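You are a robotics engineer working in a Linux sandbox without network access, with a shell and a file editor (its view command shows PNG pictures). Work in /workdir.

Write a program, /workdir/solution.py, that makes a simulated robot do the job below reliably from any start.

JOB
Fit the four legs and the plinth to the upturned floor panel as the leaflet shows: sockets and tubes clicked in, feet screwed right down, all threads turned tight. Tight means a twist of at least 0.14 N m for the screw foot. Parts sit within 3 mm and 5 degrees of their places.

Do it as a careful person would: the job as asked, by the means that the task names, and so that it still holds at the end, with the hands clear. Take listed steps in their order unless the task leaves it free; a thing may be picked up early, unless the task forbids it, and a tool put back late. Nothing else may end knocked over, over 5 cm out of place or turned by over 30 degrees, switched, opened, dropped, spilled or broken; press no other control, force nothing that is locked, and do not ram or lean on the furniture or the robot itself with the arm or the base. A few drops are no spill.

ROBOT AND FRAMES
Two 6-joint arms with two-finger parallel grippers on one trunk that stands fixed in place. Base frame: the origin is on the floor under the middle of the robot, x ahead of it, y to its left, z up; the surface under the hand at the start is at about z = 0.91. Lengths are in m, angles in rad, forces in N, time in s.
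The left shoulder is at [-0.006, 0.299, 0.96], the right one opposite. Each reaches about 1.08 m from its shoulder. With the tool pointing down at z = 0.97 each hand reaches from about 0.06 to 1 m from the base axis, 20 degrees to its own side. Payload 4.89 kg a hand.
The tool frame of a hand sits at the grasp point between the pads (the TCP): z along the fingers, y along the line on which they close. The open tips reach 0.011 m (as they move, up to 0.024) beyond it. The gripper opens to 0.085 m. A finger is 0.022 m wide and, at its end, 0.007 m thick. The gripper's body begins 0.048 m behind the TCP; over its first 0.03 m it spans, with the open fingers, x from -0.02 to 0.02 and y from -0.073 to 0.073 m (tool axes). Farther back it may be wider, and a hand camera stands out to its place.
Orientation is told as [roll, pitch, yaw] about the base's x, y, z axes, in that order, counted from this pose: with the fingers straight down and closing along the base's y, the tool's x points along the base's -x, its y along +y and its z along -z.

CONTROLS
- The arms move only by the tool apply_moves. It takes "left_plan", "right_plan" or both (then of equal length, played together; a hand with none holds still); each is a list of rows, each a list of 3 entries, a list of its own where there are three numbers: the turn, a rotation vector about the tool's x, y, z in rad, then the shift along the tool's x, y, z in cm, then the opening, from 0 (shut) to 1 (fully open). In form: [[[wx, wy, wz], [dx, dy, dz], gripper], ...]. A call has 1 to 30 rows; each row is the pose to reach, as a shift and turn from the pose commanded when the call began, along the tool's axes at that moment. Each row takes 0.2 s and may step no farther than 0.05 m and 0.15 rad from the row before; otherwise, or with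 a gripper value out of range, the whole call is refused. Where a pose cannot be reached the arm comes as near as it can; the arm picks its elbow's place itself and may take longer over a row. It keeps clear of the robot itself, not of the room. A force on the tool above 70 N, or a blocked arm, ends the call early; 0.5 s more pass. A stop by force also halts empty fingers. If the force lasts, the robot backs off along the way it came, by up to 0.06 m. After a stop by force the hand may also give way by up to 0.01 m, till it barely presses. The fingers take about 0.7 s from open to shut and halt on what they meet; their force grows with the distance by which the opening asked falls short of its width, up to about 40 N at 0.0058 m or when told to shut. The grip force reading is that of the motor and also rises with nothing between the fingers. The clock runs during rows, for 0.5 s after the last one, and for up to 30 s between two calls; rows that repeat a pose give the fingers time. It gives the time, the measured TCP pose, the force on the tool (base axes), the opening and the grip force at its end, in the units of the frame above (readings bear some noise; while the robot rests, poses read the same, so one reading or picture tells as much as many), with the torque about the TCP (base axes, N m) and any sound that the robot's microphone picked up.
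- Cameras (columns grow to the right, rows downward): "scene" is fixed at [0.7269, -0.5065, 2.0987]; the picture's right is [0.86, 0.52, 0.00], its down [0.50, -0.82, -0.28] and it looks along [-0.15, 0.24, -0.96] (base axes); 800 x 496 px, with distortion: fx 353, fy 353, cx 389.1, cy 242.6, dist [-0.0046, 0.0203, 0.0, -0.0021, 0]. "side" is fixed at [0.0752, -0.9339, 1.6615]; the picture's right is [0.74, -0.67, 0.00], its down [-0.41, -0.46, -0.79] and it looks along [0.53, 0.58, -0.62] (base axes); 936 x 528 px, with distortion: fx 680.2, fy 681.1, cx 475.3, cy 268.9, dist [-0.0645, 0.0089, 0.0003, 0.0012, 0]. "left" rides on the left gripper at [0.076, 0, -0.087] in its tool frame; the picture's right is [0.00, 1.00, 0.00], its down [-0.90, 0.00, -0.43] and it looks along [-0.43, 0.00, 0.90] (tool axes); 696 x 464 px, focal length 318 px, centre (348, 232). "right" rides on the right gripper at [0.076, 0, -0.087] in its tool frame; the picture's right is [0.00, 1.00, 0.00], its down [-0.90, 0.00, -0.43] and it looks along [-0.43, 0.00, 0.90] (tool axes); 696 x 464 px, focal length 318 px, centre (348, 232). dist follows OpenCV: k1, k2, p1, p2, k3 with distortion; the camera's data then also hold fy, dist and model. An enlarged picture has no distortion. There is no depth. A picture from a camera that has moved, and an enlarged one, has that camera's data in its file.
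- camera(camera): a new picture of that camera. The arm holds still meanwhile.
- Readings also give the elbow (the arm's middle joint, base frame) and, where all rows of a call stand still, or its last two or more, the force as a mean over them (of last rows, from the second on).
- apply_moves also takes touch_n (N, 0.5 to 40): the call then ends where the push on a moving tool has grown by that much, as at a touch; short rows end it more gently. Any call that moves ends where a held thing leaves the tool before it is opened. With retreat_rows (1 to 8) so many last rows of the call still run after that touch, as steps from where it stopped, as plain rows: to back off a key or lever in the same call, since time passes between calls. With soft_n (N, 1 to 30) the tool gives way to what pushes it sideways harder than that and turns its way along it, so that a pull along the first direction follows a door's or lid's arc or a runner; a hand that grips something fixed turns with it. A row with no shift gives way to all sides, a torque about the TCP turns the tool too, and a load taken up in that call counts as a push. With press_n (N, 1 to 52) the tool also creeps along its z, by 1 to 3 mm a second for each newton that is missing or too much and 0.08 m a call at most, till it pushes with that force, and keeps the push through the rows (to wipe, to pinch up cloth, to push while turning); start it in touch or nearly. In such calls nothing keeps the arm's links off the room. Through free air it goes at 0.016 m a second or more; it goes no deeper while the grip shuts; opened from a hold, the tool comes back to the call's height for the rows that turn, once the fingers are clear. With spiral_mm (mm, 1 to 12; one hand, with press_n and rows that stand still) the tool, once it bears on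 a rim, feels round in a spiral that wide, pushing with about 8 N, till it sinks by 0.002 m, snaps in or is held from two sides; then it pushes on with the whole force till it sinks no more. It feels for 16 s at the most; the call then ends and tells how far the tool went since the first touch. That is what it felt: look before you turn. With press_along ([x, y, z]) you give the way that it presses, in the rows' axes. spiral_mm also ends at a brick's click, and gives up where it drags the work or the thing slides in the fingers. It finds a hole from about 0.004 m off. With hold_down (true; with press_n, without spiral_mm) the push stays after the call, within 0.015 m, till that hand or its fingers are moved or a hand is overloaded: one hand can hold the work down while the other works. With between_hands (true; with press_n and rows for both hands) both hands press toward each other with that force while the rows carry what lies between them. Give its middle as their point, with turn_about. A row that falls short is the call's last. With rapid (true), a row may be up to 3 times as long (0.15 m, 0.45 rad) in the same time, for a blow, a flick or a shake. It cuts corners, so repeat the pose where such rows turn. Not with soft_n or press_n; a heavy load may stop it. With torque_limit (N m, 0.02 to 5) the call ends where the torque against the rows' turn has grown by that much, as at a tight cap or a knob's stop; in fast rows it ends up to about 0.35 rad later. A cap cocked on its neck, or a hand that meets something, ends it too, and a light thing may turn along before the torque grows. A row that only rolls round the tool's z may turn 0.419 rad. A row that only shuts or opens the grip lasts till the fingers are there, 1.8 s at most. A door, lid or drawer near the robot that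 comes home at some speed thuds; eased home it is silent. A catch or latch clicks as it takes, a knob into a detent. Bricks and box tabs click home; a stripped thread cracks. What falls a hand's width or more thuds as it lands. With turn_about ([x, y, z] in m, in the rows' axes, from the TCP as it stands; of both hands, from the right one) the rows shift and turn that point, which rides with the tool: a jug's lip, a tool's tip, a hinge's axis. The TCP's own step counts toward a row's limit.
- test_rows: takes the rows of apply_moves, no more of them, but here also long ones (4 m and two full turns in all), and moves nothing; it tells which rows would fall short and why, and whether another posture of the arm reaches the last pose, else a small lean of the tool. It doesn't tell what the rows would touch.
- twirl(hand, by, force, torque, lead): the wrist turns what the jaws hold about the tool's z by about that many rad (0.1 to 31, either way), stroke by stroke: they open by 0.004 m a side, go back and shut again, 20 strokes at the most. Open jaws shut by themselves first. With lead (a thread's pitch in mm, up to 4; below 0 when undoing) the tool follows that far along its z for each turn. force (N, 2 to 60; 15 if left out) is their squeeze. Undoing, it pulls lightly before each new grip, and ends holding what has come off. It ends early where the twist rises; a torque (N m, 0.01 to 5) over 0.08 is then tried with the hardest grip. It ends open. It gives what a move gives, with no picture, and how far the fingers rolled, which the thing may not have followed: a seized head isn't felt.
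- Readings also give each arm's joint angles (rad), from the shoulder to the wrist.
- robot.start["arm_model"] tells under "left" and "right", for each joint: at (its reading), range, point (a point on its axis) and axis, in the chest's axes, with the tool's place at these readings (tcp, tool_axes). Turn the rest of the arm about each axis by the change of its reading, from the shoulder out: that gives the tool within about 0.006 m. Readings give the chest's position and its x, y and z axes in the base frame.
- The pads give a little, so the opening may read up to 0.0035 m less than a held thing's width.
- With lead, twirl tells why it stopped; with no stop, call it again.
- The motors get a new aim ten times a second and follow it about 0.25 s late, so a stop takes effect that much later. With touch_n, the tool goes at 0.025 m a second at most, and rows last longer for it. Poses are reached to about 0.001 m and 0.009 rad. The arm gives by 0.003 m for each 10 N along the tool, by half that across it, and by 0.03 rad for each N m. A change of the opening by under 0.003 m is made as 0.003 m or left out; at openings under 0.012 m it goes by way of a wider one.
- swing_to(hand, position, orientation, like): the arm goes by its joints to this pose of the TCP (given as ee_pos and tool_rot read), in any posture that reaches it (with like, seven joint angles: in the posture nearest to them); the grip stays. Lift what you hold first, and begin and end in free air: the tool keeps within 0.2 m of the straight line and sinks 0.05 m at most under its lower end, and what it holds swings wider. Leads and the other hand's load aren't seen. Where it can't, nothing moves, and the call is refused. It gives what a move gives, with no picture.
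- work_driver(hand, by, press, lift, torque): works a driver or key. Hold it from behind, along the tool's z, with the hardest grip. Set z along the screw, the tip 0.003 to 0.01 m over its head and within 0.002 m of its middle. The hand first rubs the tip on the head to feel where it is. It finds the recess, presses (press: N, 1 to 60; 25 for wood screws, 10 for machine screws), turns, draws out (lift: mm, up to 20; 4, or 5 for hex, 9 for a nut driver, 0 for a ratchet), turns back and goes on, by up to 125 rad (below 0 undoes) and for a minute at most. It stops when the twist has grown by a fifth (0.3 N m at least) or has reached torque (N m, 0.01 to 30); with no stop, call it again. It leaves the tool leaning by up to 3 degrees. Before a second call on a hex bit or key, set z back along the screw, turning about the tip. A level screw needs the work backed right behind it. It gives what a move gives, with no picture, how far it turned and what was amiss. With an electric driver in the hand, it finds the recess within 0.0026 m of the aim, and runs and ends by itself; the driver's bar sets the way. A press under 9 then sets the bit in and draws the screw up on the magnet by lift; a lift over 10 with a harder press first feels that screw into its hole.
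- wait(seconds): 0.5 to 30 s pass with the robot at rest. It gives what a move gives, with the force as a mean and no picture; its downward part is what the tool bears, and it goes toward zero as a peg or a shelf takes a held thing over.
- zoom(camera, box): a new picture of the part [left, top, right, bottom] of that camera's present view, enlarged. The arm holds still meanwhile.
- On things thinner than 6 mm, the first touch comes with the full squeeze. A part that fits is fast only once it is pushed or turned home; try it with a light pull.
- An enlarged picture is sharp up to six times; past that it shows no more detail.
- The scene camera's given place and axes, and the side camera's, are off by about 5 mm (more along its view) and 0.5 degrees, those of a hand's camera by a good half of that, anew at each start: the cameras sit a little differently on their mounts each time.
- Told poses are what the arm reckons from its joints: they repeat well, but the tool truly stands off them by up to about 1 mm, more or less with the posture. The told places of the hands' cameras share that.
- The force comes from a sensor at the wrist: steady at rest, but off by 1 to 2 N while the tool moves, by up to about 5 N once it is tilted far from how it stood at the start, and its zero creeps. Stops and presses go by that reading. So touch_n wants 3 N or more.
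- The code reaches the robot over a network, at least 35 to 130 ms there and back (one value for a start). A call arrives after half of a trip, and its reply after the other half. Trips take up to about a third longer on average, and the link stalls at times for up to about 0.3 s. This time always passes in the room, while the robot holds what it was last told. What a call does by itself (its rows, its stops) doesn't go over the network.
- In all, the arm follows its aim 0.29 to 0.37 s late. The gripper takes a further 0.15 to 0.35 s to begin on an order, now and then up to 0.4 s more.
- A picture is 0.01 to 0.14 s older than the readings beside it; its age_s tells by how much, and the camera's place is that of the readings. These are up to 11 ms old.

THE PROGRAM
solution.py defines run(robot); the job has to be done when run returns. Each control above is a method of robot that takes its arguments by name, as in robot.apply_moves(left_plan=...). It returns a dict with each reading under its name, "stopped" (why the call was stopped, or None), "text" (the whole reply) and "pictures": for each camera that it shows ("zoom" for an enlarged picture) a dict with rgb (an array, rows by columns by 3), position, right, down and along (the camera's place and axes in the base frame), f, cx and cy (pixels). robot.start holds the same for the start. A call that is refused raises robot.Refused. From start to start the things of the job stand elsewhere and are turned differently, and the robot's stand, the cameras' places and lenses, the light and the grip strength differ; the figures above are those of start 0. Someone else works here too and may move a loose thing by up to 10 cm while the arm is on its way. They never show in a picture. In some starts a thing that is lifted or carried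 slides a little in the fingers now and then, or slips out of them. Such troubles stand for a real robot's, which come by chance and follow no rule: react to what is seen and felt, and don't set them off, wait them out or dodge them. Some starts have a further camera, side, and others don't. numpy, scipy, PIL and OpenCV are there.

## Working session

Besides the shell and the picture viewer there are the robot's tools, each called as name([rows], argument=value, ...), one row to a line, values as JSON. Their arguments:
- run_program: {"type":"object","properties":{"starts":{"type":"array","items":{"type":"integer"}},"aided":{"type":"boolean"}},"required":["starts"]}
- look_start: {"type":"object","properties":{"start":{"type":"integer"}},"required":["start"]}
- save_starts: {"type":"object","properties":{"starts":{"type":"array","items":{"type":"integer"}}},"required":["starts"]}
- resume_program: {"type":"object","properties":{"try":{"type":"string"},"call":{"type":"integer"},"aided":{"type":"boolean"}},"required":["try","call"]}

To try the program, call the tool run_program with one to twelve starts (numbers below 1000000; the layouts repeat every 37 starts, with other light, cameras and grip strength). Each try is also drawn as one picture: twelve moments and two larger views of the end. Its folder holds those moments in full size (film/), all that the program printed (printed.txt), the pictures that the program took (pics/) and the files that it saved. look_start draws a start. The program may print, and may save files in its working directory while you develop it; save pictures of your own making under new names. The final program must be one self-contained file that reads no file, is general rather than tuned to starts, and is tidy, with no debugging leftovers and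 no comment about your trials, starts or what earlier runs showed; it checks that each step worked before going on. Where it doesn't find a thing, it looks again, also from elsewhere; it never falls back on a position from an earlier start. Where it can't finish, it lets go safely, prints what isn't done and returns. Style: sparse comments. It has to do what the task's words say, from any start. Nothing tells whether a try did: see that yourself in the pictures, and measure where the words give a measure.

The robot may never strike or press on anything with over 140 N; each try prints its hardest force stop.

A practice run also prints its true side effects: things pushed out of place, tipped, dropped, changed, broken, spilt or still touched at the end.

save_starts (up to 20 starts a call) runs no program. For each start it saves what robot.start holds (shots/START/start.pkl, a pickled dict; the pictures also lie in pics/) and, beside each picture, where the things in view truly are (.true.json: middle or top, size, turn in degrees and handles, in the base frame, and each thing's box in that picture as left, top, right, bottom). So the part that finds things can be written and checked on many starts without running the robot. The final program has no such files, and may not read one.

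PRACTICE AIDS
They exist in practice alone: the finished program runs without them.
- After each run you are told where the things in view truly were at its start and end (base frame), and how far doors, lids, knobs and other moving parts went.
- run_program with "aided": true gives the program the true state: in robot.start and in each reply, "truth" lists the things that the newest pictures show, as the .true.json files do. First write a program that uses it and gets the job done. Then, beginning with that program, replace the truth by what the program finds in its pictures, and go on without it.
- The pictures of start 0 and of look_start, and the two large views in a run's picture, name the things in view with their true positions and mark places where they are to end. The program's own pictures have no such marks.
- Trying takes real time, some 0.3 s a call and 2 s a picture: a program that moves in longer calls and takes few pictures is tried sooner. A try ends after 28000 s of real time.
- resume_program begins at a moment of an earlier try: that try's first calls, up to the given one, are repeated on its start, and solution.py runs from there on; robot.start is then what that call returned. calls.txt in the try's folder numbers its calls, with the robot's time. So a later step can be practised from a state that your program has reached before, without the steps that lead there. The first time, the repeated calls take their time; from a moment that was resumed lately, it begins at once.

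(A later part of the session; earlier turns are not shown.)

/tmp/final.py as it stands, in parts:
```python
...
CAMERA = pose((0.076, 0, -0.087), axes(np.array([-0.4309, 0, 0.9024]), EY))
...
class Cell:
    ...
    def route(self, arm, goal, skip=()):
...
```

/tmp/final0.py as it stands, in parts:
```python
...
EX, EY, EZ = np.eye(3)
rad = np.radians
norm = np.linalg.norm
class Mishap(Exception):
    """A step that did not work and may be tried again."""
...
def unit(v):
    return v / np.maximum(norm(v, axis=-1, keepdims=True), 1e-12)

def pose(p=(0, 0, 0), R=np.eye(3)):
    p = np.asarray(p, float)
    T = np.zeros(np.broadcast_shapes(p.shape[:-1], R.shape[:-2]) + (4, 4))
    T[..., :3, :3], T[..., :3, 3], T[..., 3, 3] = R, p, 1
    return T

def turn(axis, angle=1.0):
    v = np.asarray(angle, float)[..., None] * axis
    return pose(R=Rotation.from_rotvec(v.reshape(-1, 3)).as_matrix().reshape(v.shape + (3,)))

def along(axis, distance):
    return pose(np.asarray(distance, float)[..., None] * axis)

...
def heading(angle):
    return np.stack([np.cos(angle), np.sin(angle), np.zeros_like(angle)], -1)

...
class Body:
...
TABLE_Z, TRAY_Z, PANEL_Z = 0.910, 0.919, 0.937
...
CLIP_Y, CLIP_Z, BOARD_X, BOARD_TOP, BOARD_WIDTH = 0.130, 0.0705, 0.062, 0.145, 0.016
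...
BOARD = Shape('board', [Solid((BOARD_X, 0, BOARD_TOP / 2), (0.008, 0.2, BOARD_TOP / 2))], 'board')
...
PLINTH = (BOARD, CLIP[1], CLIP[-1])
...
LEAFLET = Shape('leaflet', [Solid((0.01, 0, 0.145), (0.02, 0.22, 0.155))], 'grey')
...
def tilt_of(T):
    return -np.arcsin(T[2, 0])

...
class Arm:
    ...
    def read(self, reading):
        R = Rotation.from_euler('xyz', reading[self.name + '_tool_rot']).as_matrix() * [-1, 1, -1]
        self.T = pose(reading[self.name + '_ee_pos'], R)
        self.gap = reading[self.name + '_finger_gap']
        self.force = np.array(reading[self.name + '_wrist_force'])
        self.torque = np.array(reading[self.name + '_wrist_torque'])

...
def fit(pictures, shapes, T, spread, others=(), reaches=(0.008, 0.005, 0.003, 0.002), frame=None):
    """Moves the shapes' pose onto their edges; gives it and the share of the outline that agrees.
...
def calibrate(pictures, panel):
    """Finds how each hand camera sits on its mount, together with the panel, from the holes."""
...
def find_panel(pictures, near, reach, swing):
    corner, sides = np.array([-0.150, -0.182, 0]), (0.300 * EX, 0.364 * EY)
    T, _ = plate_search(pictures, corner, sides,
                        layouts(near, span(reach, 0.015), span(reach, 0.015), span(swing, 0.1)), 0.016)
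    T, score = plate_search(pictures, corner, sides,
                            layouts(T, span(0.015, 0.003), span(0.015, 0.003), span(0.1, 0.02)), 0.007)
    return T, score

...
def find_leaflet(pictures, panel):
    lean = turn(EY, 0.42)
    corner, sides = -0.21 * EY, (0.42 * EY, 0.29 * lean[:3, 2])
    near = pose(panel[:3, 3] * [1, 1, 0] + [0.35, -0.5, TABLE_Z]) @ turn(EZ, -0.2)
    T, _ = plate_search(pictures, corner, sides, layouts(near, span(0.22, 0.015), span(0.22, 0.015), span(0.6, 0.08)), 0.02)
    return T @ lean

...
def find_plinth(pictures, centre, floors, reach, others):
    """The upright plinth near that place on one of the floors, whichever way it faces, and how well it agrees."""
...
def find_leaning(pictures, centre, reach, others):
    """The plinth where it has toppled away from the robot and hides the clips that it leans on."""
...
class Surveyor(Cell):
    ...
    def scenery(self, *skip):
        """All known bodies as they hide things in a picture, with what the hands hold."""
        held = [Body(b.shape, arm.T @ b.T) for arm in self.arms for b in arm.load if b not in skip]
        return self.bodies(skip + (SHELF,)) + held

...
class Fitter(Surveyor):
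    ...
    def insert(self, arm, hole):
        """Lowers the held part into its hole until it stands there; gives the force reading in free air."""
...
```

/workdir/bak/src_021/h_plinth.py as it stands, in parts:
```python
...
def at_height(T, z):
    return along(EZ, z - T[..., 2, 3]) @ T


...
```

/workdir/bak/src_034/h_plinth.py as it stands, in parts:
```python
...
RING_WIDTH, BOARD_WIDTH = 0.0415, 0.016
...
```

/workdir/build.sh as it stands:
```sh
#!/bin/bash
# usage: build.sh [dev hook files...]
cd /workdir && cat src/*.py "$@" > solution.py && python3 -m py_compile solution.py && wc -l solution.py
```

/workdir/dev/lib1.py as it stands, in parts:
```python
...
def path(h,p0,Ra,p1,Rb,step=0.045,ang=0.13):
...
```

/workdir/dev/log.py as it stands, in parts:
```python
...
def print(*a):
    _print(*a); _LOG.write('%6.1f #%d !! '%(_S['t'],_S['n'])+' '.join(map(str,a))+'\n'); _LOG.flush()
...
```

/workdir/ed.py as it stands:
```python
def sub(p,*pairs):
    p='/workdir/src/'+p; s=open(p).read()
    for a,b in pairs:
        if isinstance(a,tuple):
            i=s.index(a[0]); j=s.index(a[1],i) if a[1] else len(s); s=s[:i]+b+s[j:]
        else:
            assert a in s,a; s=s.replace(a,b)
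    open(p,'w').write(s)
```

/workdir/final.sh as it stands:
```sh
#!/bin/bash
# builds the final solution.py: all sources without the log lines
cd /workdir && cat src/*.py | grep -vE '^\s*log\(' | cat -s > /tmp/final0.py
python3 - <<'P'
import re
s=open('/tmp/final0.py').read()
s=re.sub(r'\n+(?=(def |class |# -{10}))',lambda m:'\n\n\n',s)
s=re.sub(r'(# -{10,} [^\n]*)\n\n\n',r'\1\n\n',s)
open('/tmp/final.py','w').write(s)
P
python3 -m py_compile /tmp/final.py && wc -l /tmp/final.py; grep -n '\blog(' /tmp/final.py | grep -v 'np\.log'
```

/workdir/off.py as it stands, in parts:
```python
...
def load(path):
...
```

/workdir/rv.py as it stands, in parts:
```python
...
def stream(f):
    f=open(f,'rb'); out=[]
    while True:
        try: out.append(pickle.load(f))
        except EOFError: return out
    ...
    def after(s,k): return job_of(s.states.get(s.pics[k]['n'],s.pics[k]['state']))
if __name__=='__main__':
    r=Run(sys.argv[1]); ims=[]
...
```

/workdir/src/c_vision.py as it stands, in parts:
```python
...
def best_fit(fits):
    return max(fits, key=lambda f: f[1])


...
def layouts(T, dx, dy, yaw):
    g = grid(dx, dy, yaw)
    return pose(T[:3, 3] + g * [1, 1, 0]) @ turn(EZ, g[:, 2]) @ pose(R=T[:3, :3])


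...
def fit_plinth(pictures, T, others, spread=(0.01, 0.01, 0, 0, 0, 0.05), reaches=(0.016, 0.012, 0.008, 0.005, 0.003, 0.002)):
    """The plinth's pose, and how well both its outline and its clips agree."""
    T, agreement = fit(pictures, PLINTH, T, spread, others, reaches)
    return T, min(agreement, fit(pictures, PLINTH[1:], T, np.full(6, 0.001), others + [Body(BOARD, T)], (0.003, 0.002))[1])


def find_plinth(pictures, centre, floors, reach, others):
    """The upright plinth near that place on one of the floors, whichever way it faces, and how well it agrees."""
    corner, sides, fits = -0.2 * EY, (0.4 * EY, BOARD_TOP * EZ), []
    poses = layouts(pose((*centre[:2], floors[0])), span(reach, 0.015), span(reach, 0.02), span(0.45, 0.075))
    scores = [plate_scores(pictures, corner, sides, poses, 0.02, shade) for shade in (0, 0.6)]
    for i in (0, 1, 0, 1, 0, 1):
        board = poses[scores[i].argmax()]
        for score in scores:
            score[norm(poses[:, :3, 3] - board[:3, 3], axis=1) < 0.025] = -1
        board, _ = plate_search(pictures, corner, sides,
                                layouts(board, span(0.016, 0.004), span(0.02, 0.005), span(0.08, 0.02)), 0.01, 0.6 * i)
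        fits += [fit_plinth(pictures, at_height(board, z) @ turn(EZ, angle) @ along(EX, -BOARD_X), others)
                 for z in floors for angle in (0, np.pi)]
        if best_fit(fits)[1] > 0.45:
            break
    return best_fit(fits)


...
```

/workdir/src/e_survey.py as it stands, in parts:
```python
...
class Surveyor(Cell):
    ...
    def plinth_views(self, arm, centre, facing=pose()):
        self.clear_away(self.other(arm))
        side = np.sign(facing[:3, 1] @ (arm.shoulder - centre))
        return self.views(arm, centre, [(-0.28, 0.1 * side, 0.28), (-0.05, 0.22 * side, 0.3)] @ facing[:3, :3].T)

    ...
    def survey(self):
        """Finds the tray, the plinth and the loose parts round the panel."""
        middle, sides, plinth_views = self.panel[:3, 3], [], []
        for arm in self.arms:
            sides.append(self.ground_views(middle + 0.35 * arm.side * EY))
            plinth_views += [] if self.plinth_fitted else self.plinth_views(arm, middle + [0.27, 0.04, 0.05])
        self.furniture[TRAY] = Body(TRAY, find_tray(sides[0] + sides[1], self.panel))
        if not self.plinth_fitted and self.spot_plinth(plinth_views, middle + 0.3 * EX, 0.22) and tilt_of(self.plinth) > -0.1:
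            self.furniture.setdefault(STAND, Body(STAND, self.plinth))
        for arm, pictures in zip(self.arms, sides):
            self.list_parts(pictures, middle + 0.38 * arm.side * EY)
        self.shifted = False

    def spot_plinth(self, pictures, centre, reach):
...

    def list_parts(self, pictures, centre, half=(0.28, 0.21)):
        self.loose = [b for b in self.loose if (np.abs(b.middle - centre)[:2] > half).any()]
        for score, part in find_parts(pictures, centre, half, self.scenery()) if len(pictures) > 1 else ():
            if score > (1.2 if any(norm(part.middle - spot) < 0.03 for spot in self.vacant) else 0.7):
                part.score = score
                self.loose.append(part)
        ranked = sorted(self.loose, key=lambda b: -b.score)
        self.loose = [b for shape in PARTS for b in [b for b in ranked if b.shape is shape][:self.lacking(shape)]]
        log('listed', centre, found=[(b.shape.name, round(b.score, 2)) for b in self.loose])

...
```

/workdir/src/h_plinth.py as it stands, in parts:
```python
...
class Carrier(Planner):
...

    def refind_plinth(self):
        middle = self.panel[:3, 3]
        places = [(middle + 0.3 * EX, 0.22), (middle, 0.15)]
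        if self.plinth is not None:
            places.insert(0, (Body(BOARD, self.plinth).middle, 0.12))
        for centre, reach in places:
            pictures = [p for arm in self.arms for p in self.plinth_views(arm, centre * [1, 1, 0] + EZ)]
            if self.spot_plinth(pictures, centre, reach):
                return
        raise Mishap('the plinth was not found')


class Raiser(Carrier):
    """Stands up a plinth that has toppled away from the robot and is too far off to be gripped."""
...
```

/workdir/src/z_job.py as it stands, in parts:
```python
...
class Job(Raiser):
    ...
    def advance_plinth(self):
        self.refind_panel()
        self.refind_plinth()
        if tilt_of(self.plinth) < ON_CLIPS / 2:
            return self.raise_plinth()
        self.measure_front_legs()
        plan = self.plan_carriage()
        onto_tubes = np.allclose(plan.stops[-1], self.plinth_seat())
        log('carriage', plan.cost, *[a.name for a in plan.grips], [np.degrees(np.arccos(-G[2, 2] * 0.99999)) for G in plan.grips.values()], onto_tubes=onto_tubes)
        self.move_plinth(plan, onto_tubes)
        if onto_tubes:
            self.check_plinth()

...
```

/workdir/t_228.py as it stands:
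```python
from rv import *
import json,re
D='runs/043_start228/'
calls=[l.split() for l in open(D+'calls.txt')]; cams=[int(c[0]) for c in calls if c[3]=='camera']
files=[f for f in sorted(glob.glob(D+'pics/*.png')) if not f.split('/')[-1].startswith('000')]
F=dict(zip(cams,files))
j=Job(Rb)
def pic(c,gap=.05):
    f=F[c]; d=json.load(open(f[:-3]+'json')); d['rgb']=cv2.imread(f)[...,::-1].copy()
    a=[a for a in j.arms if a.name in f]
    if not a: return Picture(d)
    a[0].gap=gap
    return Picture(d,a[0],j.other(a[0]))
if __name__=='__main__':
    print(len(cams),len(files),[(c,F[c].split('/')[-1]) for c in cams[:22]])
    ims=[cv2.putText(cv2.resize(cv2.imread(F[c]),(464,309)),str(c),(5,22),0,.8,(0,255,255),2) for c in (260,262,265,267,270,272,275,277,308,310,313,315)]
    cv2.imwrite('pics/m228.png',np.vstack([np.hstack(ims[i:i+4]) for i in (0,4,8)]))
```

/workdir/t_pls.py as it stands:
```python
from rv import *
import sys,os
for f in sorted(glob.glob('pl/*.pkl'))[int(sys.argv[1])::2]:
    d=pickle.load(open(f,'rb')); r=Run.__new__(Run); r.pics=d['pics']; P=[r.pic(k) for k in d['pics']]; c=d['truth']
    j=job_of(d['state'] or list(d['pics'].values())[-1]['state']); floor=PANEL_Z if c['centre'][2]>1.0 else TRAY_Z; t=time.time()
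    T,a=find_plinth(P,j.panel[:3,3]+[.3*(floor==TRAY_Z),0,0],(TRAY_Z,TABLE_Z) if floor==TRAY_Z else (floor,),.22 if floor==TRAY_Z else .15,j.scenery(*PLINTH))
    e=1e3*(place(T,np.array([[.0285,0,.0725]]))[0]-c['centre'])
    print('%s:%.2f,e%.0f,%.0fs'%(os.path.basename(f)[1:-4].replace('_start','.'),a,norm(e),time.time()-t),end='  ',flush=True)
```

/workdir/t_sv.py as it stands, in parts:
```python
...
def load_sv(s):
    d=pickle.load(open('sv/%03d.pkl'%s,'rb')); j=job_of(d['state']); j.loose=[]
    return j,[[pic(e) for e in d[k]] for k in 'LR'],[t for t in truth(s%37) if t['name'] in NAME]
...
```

View /workdir/pics/m228.png

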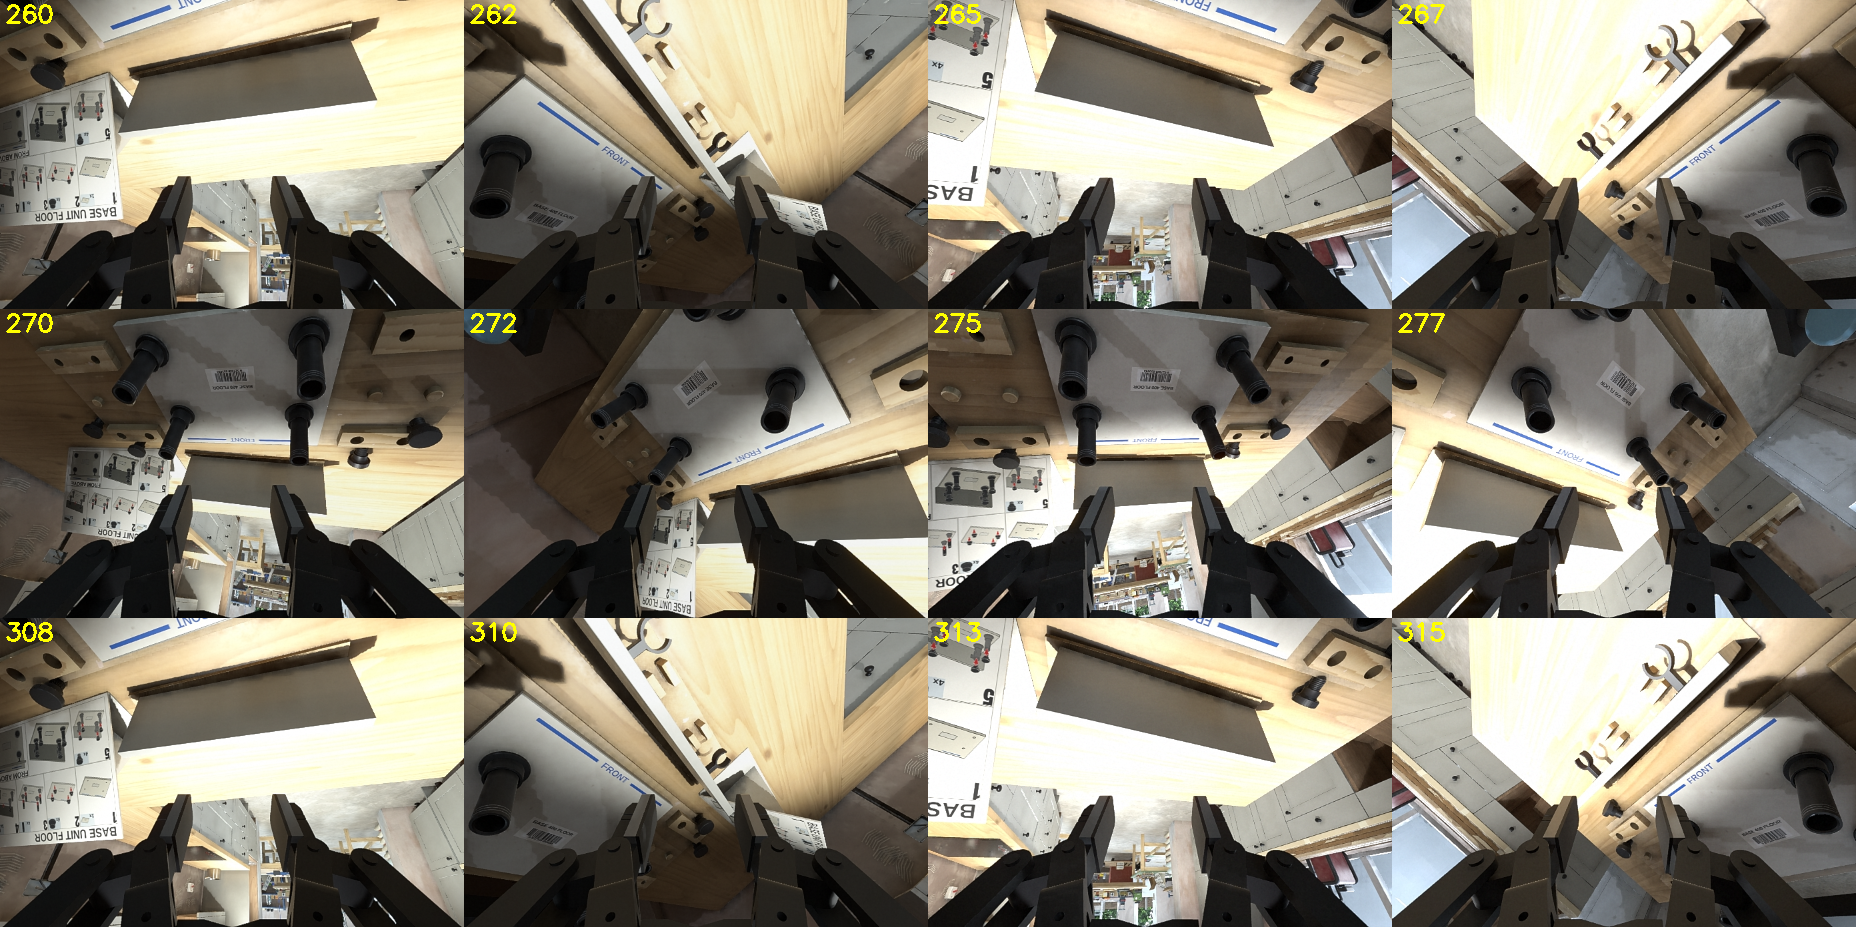

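```bash
cd /workdir && cat > t_228b.py <<'E'
from t_228 import *
ps=[pic(c,.085) for c in (6,8,10,12,15,17,19,21)]
panel,_=find_panel(ps,pose((.639,0,PANEL_Z)),.03,.1); panel,ag=calibrate(ps,panel); j.panel=panel; print(panel[:3,3],ag)
j.furniture[LEAFLET]=Body(LEAFLET,find_leaflet([pic(3),pic(4)],panel))
true=pose((.933,.015,TRAY_Z))@turn(EZ,rad(176))@along(EX,-.0285)
pickle.dump((panel,[a.lens for a in j.arms],j.furniture[LEAFLET].T,true),open('/tmp/s228.pkl','wb'))
G=find_plinth.__globals__; _f=fit_plinth
def f(p,T,o,*a):
    S,ag=_f(p,T,o,*a); b=lambda T:(1e3*(Body(BOARD,T).middle-Body(BOARD,true).middle)).round()
    if abs(T[2,3]-TRAY_Z)<.001 and T[0,0]<0: print('   ',b(T),b(S),round(ag,2))
    return S,ag
G['fit_plinth']=f
for name,cs,gap in (('survey',(32,34,45,47),.085),('1',(260,262,265,267),.047),('2',(284,286,289,291),.047),('3',(308,310,313,315),.047)):
    P=[pic(c,gap) for c in cs]; o=j.scenery(*PLINTH)
    T,a=fit(P,PLINTH,true,(0.01, 0.01, 0, 0, 0, 0.05),o,(0.016, 0.012, 0.008, 0.005, 0.003, 0.002))
    print(name,'from truth: all %.2f'%a,'clips %.2f'%fit(P,PLINTH[1:],T,np.full(6,.001),o+[Body(BOARD,T)],(.003,.002))[1],(1e3*(T-true)[:3,3]).round())
    T,a=find_plinth(P,panel[:3,3]+.3*EX,(TRAY_Z,TABLE_Z),.22,o); print('  found',round(a,2),(1e3*(T-true)[:3,3]).round())
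E
python3 t_228b.py
```

```text
[6.38694615e-01 9.16211843e-04 9.37000002e-01] 0.9952941176470588
survey from truth: all 0.43 clips 0.70 [ 0. -0.  0.]
    [-126.  -21.    0.] [-129.  -23.    0.] 0.17
    [-17.  -1.   0.] [-20.  -3.   0.] 0.21
    [-126.  -61.    0.] [-129.  -65.    0.] 0.18
    [ 21. -11.   0.] [ 22. -11.   0.] 0.13
    [ 100. -101.    0.] [ 100. -106.    0.] 0.08
    [-18.   4.   0.] [-12.   3.  -0.] 0.22
  found 0.22 [-11.  -2.  -9.]
1 from truth: all 0.53 clips 0.72 [0. 0. 0.]
    [  65. -141.    0.] [  63. -140.    0.] 0.11
    [-13.  -1.   0.] [-15.   0.  -0.] 0.24
    [-118.   -6.    0.] [-123.   -6.    0.] 0.2
    [-14.   4.   0.] [-17.   3.   0.] 0.2
    [  77. -111.    0.] [  79. -115.    0.] 0.08
    [-14.  -1.   0.] [-17.   1.   0.] 0.22
  found 0.24 [-15.   2.  -0.]
2 from truth: all 0.55 clips 0.71 [0. 0. 0.]
    [  65. -146.    0.] [  64. -146.    0.] 0.1
    [-13.  -1.   0.] [-15.   1.  -0.] 0.25
    [-118.   -6.    0.] [-123.   -6.   -0.] 0.2
    [-14.   4.   0.] [-17.   3.   0.] 0.21
    [  77. -111.    0.] [  80. -116.    0.] 0.08
    [-14.   4.   0.] [-16.   2.   0.] 0.21
  found 0.25 [-15.   3.  -0.]
3 from truth: all 0.50 clips 0.71 [0. 0. 0.]
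    [  65. -146.    0.] [  67. -151.   -0.] 0.12
    [-13.   4.   0.] [-16.   3.  -0.] 0.2
    [-118.   -6.    0.] [-123.   -6.   -0.] 0.2
    [-14.   4.   0.] [-16.   4.  -0.] 0.2
    [  77. -111.    0.] [  79. -116.    0.] 0.08
    [-14.  -1.   0.] [-17.   1.   0.] 0.22
  found 0.23 [-7.  4. -9.]
```

```bash
cd /workdir && python3 - <<'E'
from ed import sub
sub('c_vision.py',("""    corner, sides, fits = -0.2 * EY, (0.4 * EY, BOARD_TOP * EZ), []
    poses = layouts(pose((*centre[:2], floors[0]))""","""    def fits_at(board):
        return [fit_plinth(pictures, at_height(board, z) @ turn(EZ, angle) @ along(EX, -BOARD_X), others)
                for z in floors for angle in (0, np.pi)]

    corner, sides, fits = -0.2 * EY, (0.4 * EY, BOARD_TOP * EZ), []
    poses = layouts(pose((*centre[:2], floors[0]))"""),
("""        fits += [fit_plinth(pictures, at_height(board, z) @ turn(EZ, angle) @ along(EX, -BOARD_X), others)
                 for z in floors for angle in (0, np.pi)]
        if best_fit(fits)[1] > 0.45:
            break
    return best_fit(fits)
""","""        fits += fits_at(board)
        if best_fit(fits)[1] > 0.45:
            return best_fit(fits)
    beside = best_fit(fits)[0] @ along(EX, [BOARD_X - BOARD_WIDTH, BOARD_X + BOARD_WIDTH])
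    return best_fit(fits + fits_at(beside[0]) + fits_at(beside[1]))
"""))
sub('h_plinth.py',("""
    def refind_plinth(self):
        middle = self.panel[:3, 3]
        places = [(middle + 0.3 * EX, 0.22), (middle, 0.15)]
        if self.plinth is not None:
            places.insert(0, (Body(BOARD, self.plinth).middle, 0.12))
        for centre, reach in places:
            pictures = [p for arm in self.arms for p in self.plinth_views(arm, centre * [1, 1, 0] + EZ)]
            if self.spot_plinth(pictures, centre, reach):
                return
        raise Mishap('the plinth was not found')
""",""))
sub('e_survey.py',("""    def list_parts(self""","""    def refind_plinth(self):
        middle = self.panel[:3, 3]
        places = [(middle + 0.3 * EX, 0.22), (middle, 0.15)]
        if self.plinth is not None:
            places.insert(0, (Body(BOARD, self.plinth).middle, 0.12))
        for swing, (centre, reach) in itertools.product((0, -0.6), places):
            pictures = [p for arm in self.arms
                        for p in self.plinth_views(arm, centre * [1, 1, 0] + EZ, turn(EZ, swing * arm.side))]
            if self.spot_plinth(pictures, centre, reach):
                return True
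        return False

    def list_parts(self"""),
("""        if not self.plinth_fitted and self.spot_plinth(plinth_views, middle + 0.3 * EX, 0.22) and tilt_of(self.plinth) > -0.1:
""","""        found = not self.plinth_fitted and (self.spot_plinth(plinth_views, middle + 0.3 * EX, 0.22) or self.refind_plinth())
        if found and tilt_of(self.plinth) > -0.1:
"""))
sub('z_job.py',("""        self.refind_plinth()
""","""        if not self.refind_plinth():
            raise Mishap('the plinth was not found')
"""))
E
./build.sh; python3 t_228b.py | grep -v '^    '; grep -h "plinth on" runs/03[0-3]*/log.txt runs/02[5-9]*/log.txt 2>/dev/null | cut -c1-130 | tail -24
```

```text
2257 solution.py
[6.38694615e-01 9.16211843e-04 9.37000002e-01] 0.9952941176470588
survey from truth: all 0.43 clips 0.70 [ 0. -0.  0.]
  found 0.43 [ 0. -0.  0.]
1 from truth: all 0.53 clips 0.72 [0. 0. 0.]
  found 0.53 [0. 0. 0.]
2 from truth: all 0.55 clips 0.71 [0. 0. 0.]
  found 0.55 [0. 0. 0.]
3 from truth: all 0.50 clips 0.71 [0. 0. 0.]
  found 0.5 [0. 0. 0.]
1154.5 #527 p172 plinth on 0.76 [0.75, 0.62, -1.8] [0.1, -0.06, 0.01] 1.21 ERR [-0.8, 0.4, -1.3] yaw -90.2/-90.0 tilt 0
 699.8 #329 p93 plinth on 0.67 [1.61, 0.38, -0.77] [-0.05, -1.63, 0.69] 1.35 ERR [0.4, -0.1, 0.5] yaw -88.9/-89.0 tilt 1
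 677.1 #321 p93 plinth on 0.77 [1.18, 2.35, -0.99] [-0.55, 0.21, 0.32] 3.1 ERR [-1.4, -0.3, -1.6] yaw -181.2/179.0 tilt 0
 651.2 #302 p88 plinth on 0.72 [1.47, -1.15, -1.04] [-0.09, -0.51, 0.45] 1.03 ERR [-0.6, -0.1, -0.3] yaw -91.3/-91.0 tilt 0
 730.8 #321 p90 plinth on 0.64 [0.24, 0.58, -1.65] [-0.13, -0.14, -0.01] 1.05 ERR [0.6, -0.2, -1.1] yaw -90.3/-90.0 tilt 0
 660.4 #288 p80 plinth on 0.71 [0.18, 2.7, -1.63] [0.15, 0.17, 0.13] 2.83 ERR [-0.1, 1.2, -1.2] yaw -89.9/-90.0 tilt 0
 862.4 #370 p102 plinth on 0.76 [1.03, -0.93, -1.08] [0.04, -0.54, 0.21] 0.86 ERR [0.6, 0.4, -0.3] yaw -89.5/-90.0 tilt 0
 716.4 #328 p97 plinth on 0.73 [2.49, -0.07, -2.74] [-0.14, -0.87, -0.4] 1.68 ERR [0.4, 0.7, -1.8] yaw -89.9/-90.0 tilt 1
 616.0 #282 p79 plinth on 0.75 [-0.98, -1.13, -0.39] [0.02, 0.24, 0.13] 1.27 ERR [-0.1, -1.3, -1.0] yaw -90.4/-90.0 tilt 1
 671.0 #289 p80 plinth on 0.75 [-0.84, -0.61, -1.22] [-0.1, -0.53, 0.16] 1.58 ERR [1.3, -0.0, -0.5] yaw -90.1/-90.0 tilt 0
 620.5 #279 p79 plinth on 0.71 [0.96, 1.6, -2.2] [-0.16, -0.34, 0.32] 2.41 ERR [-1.2, -0.8, -1.5] yaw -90.8/-91.0 tilt 0
 602.1 #284 p82 plinth on 0.76 [1.11, 1.46, -2.11] [-0.09, -0.15, 0.3] 2.32 ERR [-0.5, 0.3, -1.5] yaw -89.9/-90.0 tilt 0
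 660.7 #293 p80 plinth on 0.74 [0.94, -0.71, -0.8] [-0.21, -0.89, 0.15] 0.36 ERR [0.4, -1.1, 0.1] yaw -89.4/-89.0 tilt 0
 597.4 #284 p81 plinth on 0.77 [0.1, -0.04, -1.28] [-0.16, -0.34, 0.16] 0.66 ERR [-1.6, 0.1, -0.6] yaw -90.1/-90.0 tilt 0
 748.7 #322 p90 plinth on 0.78 [1.8, 0.53, -1.98] [-0.1, -0.28, -0.38] 1.68 ERR [-0.8, 0.1, -1.3] yaw -90.8/-91.0 tilt 0
 662.1 #301 p88 plinth on 0.77 [0.53, -0.16, -1.28] [0.02, -0.17, 0.34] 0.66 ERR [0.9, -0.2, -0.7] yaw -89.6/-89.0 tilt 0
 683.3 #306 p81 plinth on 0.71 [0.31, -1.03, -0.85] [-0.31, -0.53, -0.27] 1.01 ERR [-0.2, -0.8, -0.1] yaw -89.9/-90.0 tilt 0
 715.1 #321 p94 plinth on 0.78 [0.75, -0.53, -1.01] [-0.12, -0.11, 0.31] 0.75 ERR [-0.2, -0.9, -0.5] yaw -89.2/-89.0 tilt 0
 613.9 #282 p79 plinth on 0.77 [2.54, 0.16, -1.59] [0.03, -0.57, 0.49] 2.0 ERR [0.7, 0.5, -0.8] yaw -89.8/-90.0 tilt 0
 664.1 #299 p84 plinth on 0.72 [0.09, 0.36, -0.8] [0.21, -0.34, -0.25] 0.44 ERR [-0.9, -0.4, -0.1] yaw -90.3/-90.0 tilt 0
 639.7 #304 p90 plinth on 0.74 [-0.14, -2.12, -0.3] [-0.39, -0.53, 0.16] 1.57 ERR [0.8, -1.2, 0.5] yaw -181.2/179.0 tilt 0
 991.7 #430 p67 plinth on 0.78 [0.51, 0.58, -1.89] [-0.09, -0.23, 0.35] 1.36 ERR [-0.4, -1.3, -1.3] yaw -89.6/-90.0 tilt 0
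 657.4 #311 p24 plinth on 0.79 [0.77, 1.33, -2.37] [-0.07, -0.62, -0.56] 1.18 ERR [-0.0, 0.1, -1.6] yaw -90.6/-90.0 tilt 0
 594.2 #287 p19 plinth on 0.74 [-2.28, 1.84, -1.22] [-0.19, -0.88, 0.49] 4.3 ERR [1.3, -0.2, -0.3] yaw -89.9/-90.0 tilt 0
```

```bash
cd /workdir && cp bak/final_042.py /tmp/keep_042.py; ls pl | wc -l; (OMP_NUM_THREADS=1 timeout 500 python3 t_pls.py 0 > /tmp/p0.txt 2>&1 & OMP_NUM_THREADS=1 timeout 500 python3 t_pls.py 1 > /tmp/p1.txt 2>&1; wait); cat /tmp/p0.txt; echo; cat /tmp/p1.txt
```

```text
39
20.0_104:0.63,e1,1s  20.0_22:0.66,e1,1s  20.28_76:0.45,e1,1s  20.3_22:0.52,e1,1s  20.3_74:0.70,e1,1s  20.8_77:0.50,e2,1s  21.0_22:0.64,e1,1s  21.11_22:0.68,e1,1s  21.23_22:0.65,e1,1s  21.8_22:0.49,e2,1s  21.8_76:0.69,e1,1s  22.38_72:0.57,e1,2s  22.39_68:0.67,e1,1s  22.40_66:0.49,e1,1s  22.48_22:0.58,e1,1s  22.60_22:0.60,e1,1s  22.64_22:0.68,e1,1s  22.65_22:0.51,e1,1s  22.65_92:0.53,e2,1s  22.69_67:0.68,e1,1s  
20.0_130:0.22,e54,7s  20.28_22:0.49,e1,1s  20.28_83:0.54,e2,1s  20.3_67:0.52,e2,1s  20.8_22:0.49,e2,1s  20.8_84:0.71,e1,1s  21.0_77:0.61,e1,1s  21.11_77:0.68,e1,1s  21.23_68:0.65,e1,1s  21.8_69:0.50,e2,1s  22.38_22:0.54,e1,5s  22.39_22:0.68,e1,1s  22.40_22:0.54,e1,1s  22.40_73:0.69,e1,1s  22.48_85:0.57,e1,1s  22.60_94:0.61,e1,1s  22.64_77:0.68,e1,2s  22.65_85:0.51,e1,1s  22.69_22:0.68,e2,1s  
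```

```bash
cd /workdir && grep -n "ERR" -B6 dev/log.py | cut -c1-220 | head -30; python3 - <<'E'
import pickle
d=pickle.load(open('pl/020_start0_130.pkl','rb')); print(d['truth'])
E
grep -h "plinth on" runs/033*/log.txt | cut -c1-130; ls -d runs/033*; cat start0/pics/000_scene.json | cut -c1-600; ls start0 start0/pics
```

```text
8-def log(tag,*vals,body=None,plinth=None,**kw):
9-    out=[tag]+[(str(np.round(v,2 if np.abs(v).max()<3 else 1).tolist()) if not isinstance(v,str) else v) for v in vals]+[f'{k}={v}' for k,v in kw.items() if v]
10-    if body is not None:
11-        c=[t for t in _S['truth'] if body.shape.name in t['name']]
12-        if c:
13-            t=min(c,key=lambda t:norm(t['centre']-body.middle))
14:            out.append('ERR %s tilt %.1f/%s'%((1e3*(body.middle-t['centre'])).round(1).tolist(),np.degrees(np.arccos(body.T[2,2].clip(-1,1))),t['tilt']))
15-    if plinth is not None:
16-        c=[t for t in _S['truth'] if t['name']=='plinth board']
17:        if c: out.append('ERR %s yaw %.1f/%s tilt %s'%((1e3*(place(plinth,np.array([[.0285,0,.0725]]))[0]-c[0]['centre'])).round(1).tolist(),np.degrees(np.arctan2(plinth[1,0],plinth[0,0]))-90,c[0]['yaw'],c[0]['tilt'])
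18-    j=_S['job']
19-    if tag in('target','panel') and j:
20-        c=[t for t in _S['truth'] if t['name']=='unit floor panel']
21:        if c: out.append('PERR %s'%(1e3*(j.panel[:2,3]-c[0]['centre'][:2])).round(1).tolist())
{'name': 'plinth board', 'centre': [0.755, -0.069, 0.973], 'size': [0.4, 0.083, 0.145], 'yaw': -91.0, 'tilt': 100, 'foot_top_z': [0.919, 1.027]}
 991.7 #430 p67 plinth on 0.78 [0.51, 0.58, -1.89] [-0.09, -0.23, 0.35] 1.36 ERR [-0.4, -1.3, -1.3] yaw -89.6/-90.0 tilt 0
runs/033_start130
{"position": [0.7269, -0.5065, 2.0987], "right": [0.8558, 0.5173, 0.0], "down": [0.4964, -0.8213, -0.2813], "along": [-0.1455, 0.2407, -0.9596], "f": 353.0, "cx": 389.1, "cy": 242.6, "fy": 353.0, "dist": [-0.0046, 0.0203, 0.0, -0.0021, 0], "model": "radial", "age_s": 0.074}
start0:
pics

start0/pics:
000_left.json
000_left.png
000_right.json
000_right.png
000_scene.json
000_scene.png
000_side.json
000_side.png
```

View /workdir/start0/pics/000_scene.png

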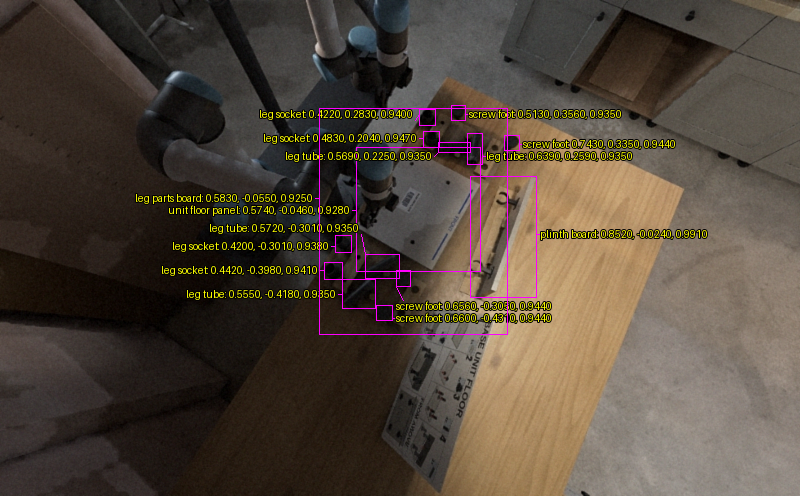

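```bash
cd /workdir && cat > t_off.py <<'E'
from rv import *
import os
for d in sorted(glob.glob('runs/03[0-3]_*')+glob.glob('runs/02[89]_*')):
    if not os.path.exists(d+'/pics.pkl'): continue
    out=[]
    for p in stream(d+'/pics.pkl'):
        tr=p.get('truth') or p['state'].get('truth') or []
        pl=[t for t in tr if t['name']=='plinth board' and abs(t['centre'][2]-1.009)<.002]
        if not pl or not p['state']['plinth_fitted']: continue
        c=np.array(pl[0]['centre']); n=heading(rad(pl[0]['yaw']+90.))
        tb=[(c-t['centre'])@n for t in tr if t['name']=='leg tube' and abs((c-t['centre'])@n)<.05]
        if len(tb)==2: out.append((round(1e3*np.mean(tb),1),pl[0]['tilt']))
    if out: print(d[5:],[o for i,o in enumerate(out) if i==0 or o!=out[i-1]][:12])
E
python3 t_off.py | cut -c1-200; grep -n "truth" dev/log.py | cut -c1-200
```

```text
030_start102 [(np.float64(28.0), 0), (np.float64(27.5), 0)]
030_start77 [(np.float64(27.0), 2), (np.float64(29.0), 1), (np.float64(29.0), 0), (np.float64(28.5), 0), (np.float64(28.0), 0), (np.float64(29.0), 0)]
030_start80 [(np.float64(26.5), 2), (np.float64(27.0), 2), (np.float64(28.0), 0), (np.float64(29.0), 0), (np.float64(28.0), 0), (np.float64(29.0), 0)]
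030_start82 [(np.float64(26.5), 1), (np.float64(27.5), 0)]
030_start84 [(np.float64(27.5), 0), (np.float64(27.0), 0), (np.float64(27.5), 0), (np.float64(27.0), 0), (np.float64(26.5), 0), (np.float64(27.0), 0)]
030_start85 [(np.float64(27.5), 0), (np.float64(27.0), 0), (np.float64(27.5), 0), (np.float64(28.0), 0), (np.float64(27.0), 0), (np.float64(28.0), 0), (np.float64(26.5), 0)]
030_start99 [(np.float64(27.5), 1), (np.float64(28.0), 1), (np.float64(27.5), 1), (np.float64(28.0), 1), (np.float64(27.5), 0), (np.float64(28.0), 0)]
031_start103 [(np.float64(25.5), 0), (np.float64(26.0), 0)]
031_start106 [(np.float64(27.0), 0), (np.float64(27.5), 0), (np.float64(27.6), 0), (np.float64(26.6), 0), (np.float64(27.1), 0), (np.float64(27.6), 0), (np.float64(27.5), 0)]
031_start121 [(np.float64(26.0), 0), (np.float64(26.5), 0), (np.float64(27.0), 0)]
031_start122 [(np.float64(26.0), 0), (np.float64(26.5), 0), (np.float64(25.5), 0), (np.float64(26.5), 0)]
031_start139 [(np.float64(28.0), 0), (np.float64(27.5), 0), (np.float64(27.0), 0), (np.float64(28.0), 0), (np.float64(27.5), 0), (np.float64(28.0), 0), (np.float64(27.5), 0), (np.float64(28.0), 0)]
031_start87 [(np.float64(28.0), 1), (np.float64(29.0), 0), (np.float64(28.5), 0), (np.float64(28.0), 0), (np.float64(28.5), 0), (np.float64(28.0), 0)]
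031_start88 [(np.float64(26.0), 1), (np.float64(26.0), 0), (np.float64(25.5), 0)]
031_start97 [(np.float64(26.0), 0), (np.float64(26.5), 0), (np.float64(26.7), 0), (np.float64(26.2), 0), (np.float64(27.2), 0)]
032_start115 [(np.float64(27.5), 0), (np.float64(27.0), 0), (np.float64(27.5), 0), (np.float64(27.0), 0), (np.float64(27.5), 0), (np.float64(26.5), 0), (np.float64(27.5), 0)]
032_start116 [(np.float64(27.5), 0), (np.float64(28.0), 0), (np.float64(27.5), 0), (np.float64(28.0), 0), (np.float64(27.5), 0), (np.float64(28.5), 0), (np.float64(27.5), 0)]
032_start126 [(np.float64(29.0), 0), (np.float64(28.5), 0), (np.float64(29.0), 0), (np.float64(28.5), 0), (np.float64(29.0), 0), (np.float64(28.5), 0)]
032_start127 [(np.float64(27.0), 0), (np.float64(26.5), 0), (np.float64(27.0), 0), (np.float64(27.5), 0), (np.float64(27.0), 0), (np.float64(27.5), 0), (np.float64(26.5), 0)]
032_start128 [(np.float64(28.0), 0), (np.float64(28.5), 0), (np.float64(27.5), 0), (np.float64(28.0), 0), (np.float64(27.5), 0)]
032_start129 [(np.float64(26.5), 0), (np.float64(27.0), 0), (np.float64(27.5), 0)]
032_start131 [(np.float64(27.5), 0), (np.float64(28.0), 0), (np.float64(27.5), 0), (np.float64(28.0), 0), (np.float64(27.5), 0)]
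032_start132 [(np.float64(27.5), 0), (np.float64(27.0), 0), (np.float64(27.5), 0)]
032_start133 [(np.float64(28.0), 0), (np.float64(27.5), 0), (np.float64(28.5), 0), (np.float64(28.0), 0), (np.float64(28.5), 0)]
032_start135 [(np.float64(27.0), 0), (np.float64(27.5), 0), (np.float64(28.0), 0), (np.float64(27.0), 0)]
032_start140 [(np.float64(28.5), 0), (np.float64(28.0), 0), (np.float64(28.5), 0), (np.float64(27.5), 0)]
033_start130 [(np.float64(28.0), 0), (np.float64(27.0), 0), (np.float64(28.0), 0), (np.float64(27.5), 0), (np.float64(27.0), 0), (np.float64(28.0), 0), (np.float64(27.0), 0)]
3:_S=dict(truth=[],t=0,n=0,pic=0,job=None,pics=[])
11:        c=[t for t in _S['truth'] if body.shape.name in t['name']]
16:        c=[t for t in _S['truth'] if t['name']=='plinth board']
20:        c=[t for t in _S['truth'] if t['name']=='unit floor panel']
31:            if r.get('truth'): t=r['truth']; _S['truth']=t['things'] if isinstance(t,dict) else t
34:                _pk.dump(dict(n=_S['n'],pic=_S['pic'],cam=a['camera'],data=d,truth=_S['truth'],state=_state(j)),_S['pf']); _S['pf'].flush()
```

```bash
cd /workdir && cat > t_off.py <<'E'
from rv import *
import os
res=[]
for d in sorted(glob.glob('runs/03[0-3]_*')):
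    if not os.path.exists(d+'/pics.pkl'): continue
    out=[]
    for p in stream(d+'/pics.pkl'):
        tr=p['truth']; pl=[t for t in tr if t['name']=='plinth board' and abs(t['centre'][2]-1.009)<.002]
        if not pl or not p['state']['plinth_fitted'] or pl[0]['tilt']: continue
        c=np.array(pl[0]['centre']); n=heading(rad(pl[0]['yaw']+90.))
        tb=np.array([t['centre'] for t in tr if t['name']=='leg tube' and abs((c-t['centre'])@n)<.05])
        if len(tb)==2:
            u=unit((tb[0]-tb[1])*[1,1,0]); m=np.cross(u,EZ); m*=np.sign(m@n); e=1e3*(c-tb.mean(0)); out.append((e@m,e@np.cross(EZ,m)))
    if out: res.append(np.mean(out,0))
res=np.array(res); print(res.round(1).tolist())
for n in (27,27.5,28,28.5): print(n,norm(res-[n,0],axis=1).max().round(2))
E
python3 t_off.py
cat > t_215.py <<'E'
import re
src=open('t_228.py').read().replace('043_start228','042_start215').split("if __name__")[0]; exec(src)
ps=[pic(c,.085) for c in cams[2:10]]
panel,_=find_panel(ps,pose((.683,-.11,PANEL_Z)),.03,.1); panel,ag=calibrate(ps,panel); j.panel=panel
j.furniture[LEAFLET]=Body(LEAFLET,find_leaflet([pic(3),pic(4)],panel))
P=[pic(cams[i],.085) for i in (14,15,20,21)]; o=j.scenery(*PLINTH)
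print(ag,'upright',find_plinth(P,panel[:3,3]+.3*EX,(TRAY_Z,TABLE_Z),.22,o)[1],'leaning',find_leaning(P,panel[:3,3]+.3*EX,.22,o)[1])
E
python3 t_215.py
```

```text
[[27.6, 0.1], [28.9, -0.2], [28.8, 0.0], [27.5, -0.4], [27.0, 0.1], [27.2, 0.0], [27.9, 0.2], [25.7, 1.2], [27.2, -1.0], [26.8, -0.0], [26.3, 1.2], [27.8, -0.2], [28.5, -0.2], [25.8, -1.0], [26.7, -0.4], [27.2, 0.7], [27.6, 0.3], [28.8, -0.0], [27.1, -0.2], [28.0, -0.1], [27.0, -0.7], [27.8, -0.7], [27.4, -0.3], [28.1, 0.0], [27.4, 0.4], [28.1, 0.0], [27.5, 0.0]]
27 1.92
27.5 2.18
28 2.6
28.5 3.05
0.985981308411215 upright 0.13861034991971283 leaning 0.9217590286821656
```

```bash
cd /workdir && cat > t_sw.py <<'E'
from t_sv import *
for s in (0,11,28,30):
    j,_,_=load_sv(s); j.plinth=None; seen=[]
    def travel(arm,goal,skip=()):
        assert j.route(arm,goal) is not None; arm.T=goal
    def away(arm): arm.T=arm.rest
    j.travel=travel; j.clear_away=away; j.picture=lambda arm:tuple((arm.T@CAMERA)[:3,3].round(2).tolist())
    j.spot_plinth=lambda p,c,r:seen.append(p)
    for a in j.arms: away(a)
    print(s,j.refind_plinth(),[len(p) for p in seen],seen[0],seen[2] if s==0 else '')
E
python3 t_sw.py; ./final.sh; python3 lint.py /tmp/final.py 126; cp /tmp/final.py solution.py; cp /tmp/final.py bak/final_044.py; rm -rf bak/src_044; cp -r src bak/src_044; diff bak/final_042.py solution.py | grep -c '^[<>]'
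```

```text
0 False [4, 4, 4, 4] [(0.59, 0.05, 1.28), (0.82, 0.17, 1.3), (0.59, -0.15, 1.28), (0.82, -0.27, 1.3)] [(0.59, 0.03, 1.28), (0.71, -0.2, 1.3), (0.59, -0.12, 1.28), (0.71, 0.11, 1.3)]
11 False [4, 4, 4, 4] [(0.81, 0.05, 1.28), (0.99, 0.19, 1.3), (0.81, -0.15, 1.28), (0.99, -0.29, 1.3)] 
28 False [4, 4, 4, 4] [(0.81, -0.05, 1.28), (0.99, 0.1, 1.3), (0.81, -0.25, 1.28), (1.01, -0.38, 1.3)] 
30 False [4, 4, 4, 4] [(0.7, -0.01, 1.28), (0.93, 0.11, 1.3), (0.7, -0.21, 1.28), (0.93, -0.33, 1.3)] 
2225 /tmp/final.py
unused global run
41
```

```bash
cd /workdir && python3 - <<'E'
from ed import sub
sub('e_survey.py',("""        for swing, (centre, reach) in itertools.product((0, -0.6), places):
            pictures = [p for arm in self.arms
                        for p in self.plinth_views(arm, centre * [1, 1, 0] + EZ, turn(EZ, swing * arm.side))]
""","""        for aim, (centre, reach) in itertools.product(((0, 0, 1), (0.08, 0, 1.06)), places):
            pictures = [p for arm in self.arms for p in self.plinth_views(arm, centre * [1, 1, 0] + aim)]
"""))
E
./build.sh; python3 t_sw.py; ./final.sh; python3 lint.py /tmp/final.py 126; cp /tmp/final.py solution.py; cp /tmp/final.py bak/final_044.py; rm -rf bak/src_044; cp -r src bak/src_044; diff bak/final_042.py solution.py
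```

```text
2256 solution.py
0 False [4, 4, 4, 4] [(0.59, 0.05, 1.28), (0.82, 0.17, 1.3), (0.59, -0.15, 1.28), (0.82, -0.27, 1.3)] [(0.67, 0.05, 1.34), (0.9, 0.17, 1.36), (0.67, -0.15, 1.34), (0.9, -0.27, 1.36)]
11 False [4, 4, 4, 4] [(0.81, 0.05, 1.28), (0.99, 0.19, 1.3), (0.81, -0.15, 1.28), (0.99, -0.29, 1.3)] 
28 False [4, 4, 4, 4] [(0.81, -0.05, 1.28), (0.99, 0.1, 1.3), (0.81, -0.25, 1.28), (1.01, -0.38, 1.3)] 
30 False [4, 4, 4, 4] [(0.7, -0.01, 1.28), (0.93, 0.11, 1.3), (0.7, -0.21, 1.28), (0.93, -0.33, 1.3)] 
2224 /tmp/final.py
unused global run
823a824,827
>     def fits_at(board):
>         return [fit_plinth(pictures, at_height(board, z) @ turn(EZ, angle) @ along(EX, -BOARD_X), others)
>                 for z in floors for angle in (0, np.pi)]
> 
833,834c837
<         fits += [fit_plinth(pictures, at_height(board, z) @ turn(EZ, angle) @ along(EX, -BOARD_X), others)
<                  for z in floors for angle in (0, np.pi)]
---
>         fits += fits_at(board)
836,837c839,841
<             break
<     return best_fit(fits)
---
>             return best_fit(fits)
>     beside = best_fit(fits)[0] @ along(EX, [BOARD_X - BOARD_WIDTH, BOARD_X + BOARD_WIDTH])
>     return best_fit(fits + fits_at(beside[0]) + fits_at(beside[1]))
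1129c1133,1134
<         if not self.plinth_fitted and self.spot_plinth(plinth_views, middle + 0.3 * EX, 0.22) and tilt_of(self.plinth) > -0.1:
---
>         found = not self.plinth_fitted and (self.spot_plinth(plinth_views, middle + 0.3 * EX, 0.22) or self.refind_plinth())
>         if found and tilt_of(self.plinth) > -0.1:
1149a1155,1165
>     def refind_plinth(self):
>         middle = self.panel[:3, 3]
>         places = [(middle + 0.3 * EX, 0.22), (middle, 0.15)]
>         if self.plinth is not None:
>             places.insert(0, (Body(BOARD, self.plinth).middle, 0.12))
>         for aim, (centre, reach) in itertools.product(((0, 0, 1), (0.08, 0, 1.06)), places):
>             pictures = [p for arm in self.arms for p in self.plinth_views(arm, centre * [1, 1, 0] + aim)]
>             if self.spot_plinth(pictures, centre, reach):
>                 return True
>         return False
> 
2053,2063d2068
<     def refind_plinth(self):
<         middle = self.panel[:3, 3]
<         places = [(middle + 0.3 * EX, 0.22), (middle, 0.15)]
<         if self.plinth is not None:
<             places.insert(0, (Body(BOARD, self.plinth).middle, 0.12))
<         for centre, reach in places:
<             pictures = [p for arm in self.arms for p in self.plinth_views(arm, centre * [1, 1, 0] + EZ)]
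<             if self.spot_plinth(pictures, centre, reach):
<                 return
<         raise Mishap('the plinth was not found')
< 
2184c2189,2190
<         self.refind_plinth()
---
>         if not self.refind_plinth():
>             raise Mishap('the plinth was not found')
```

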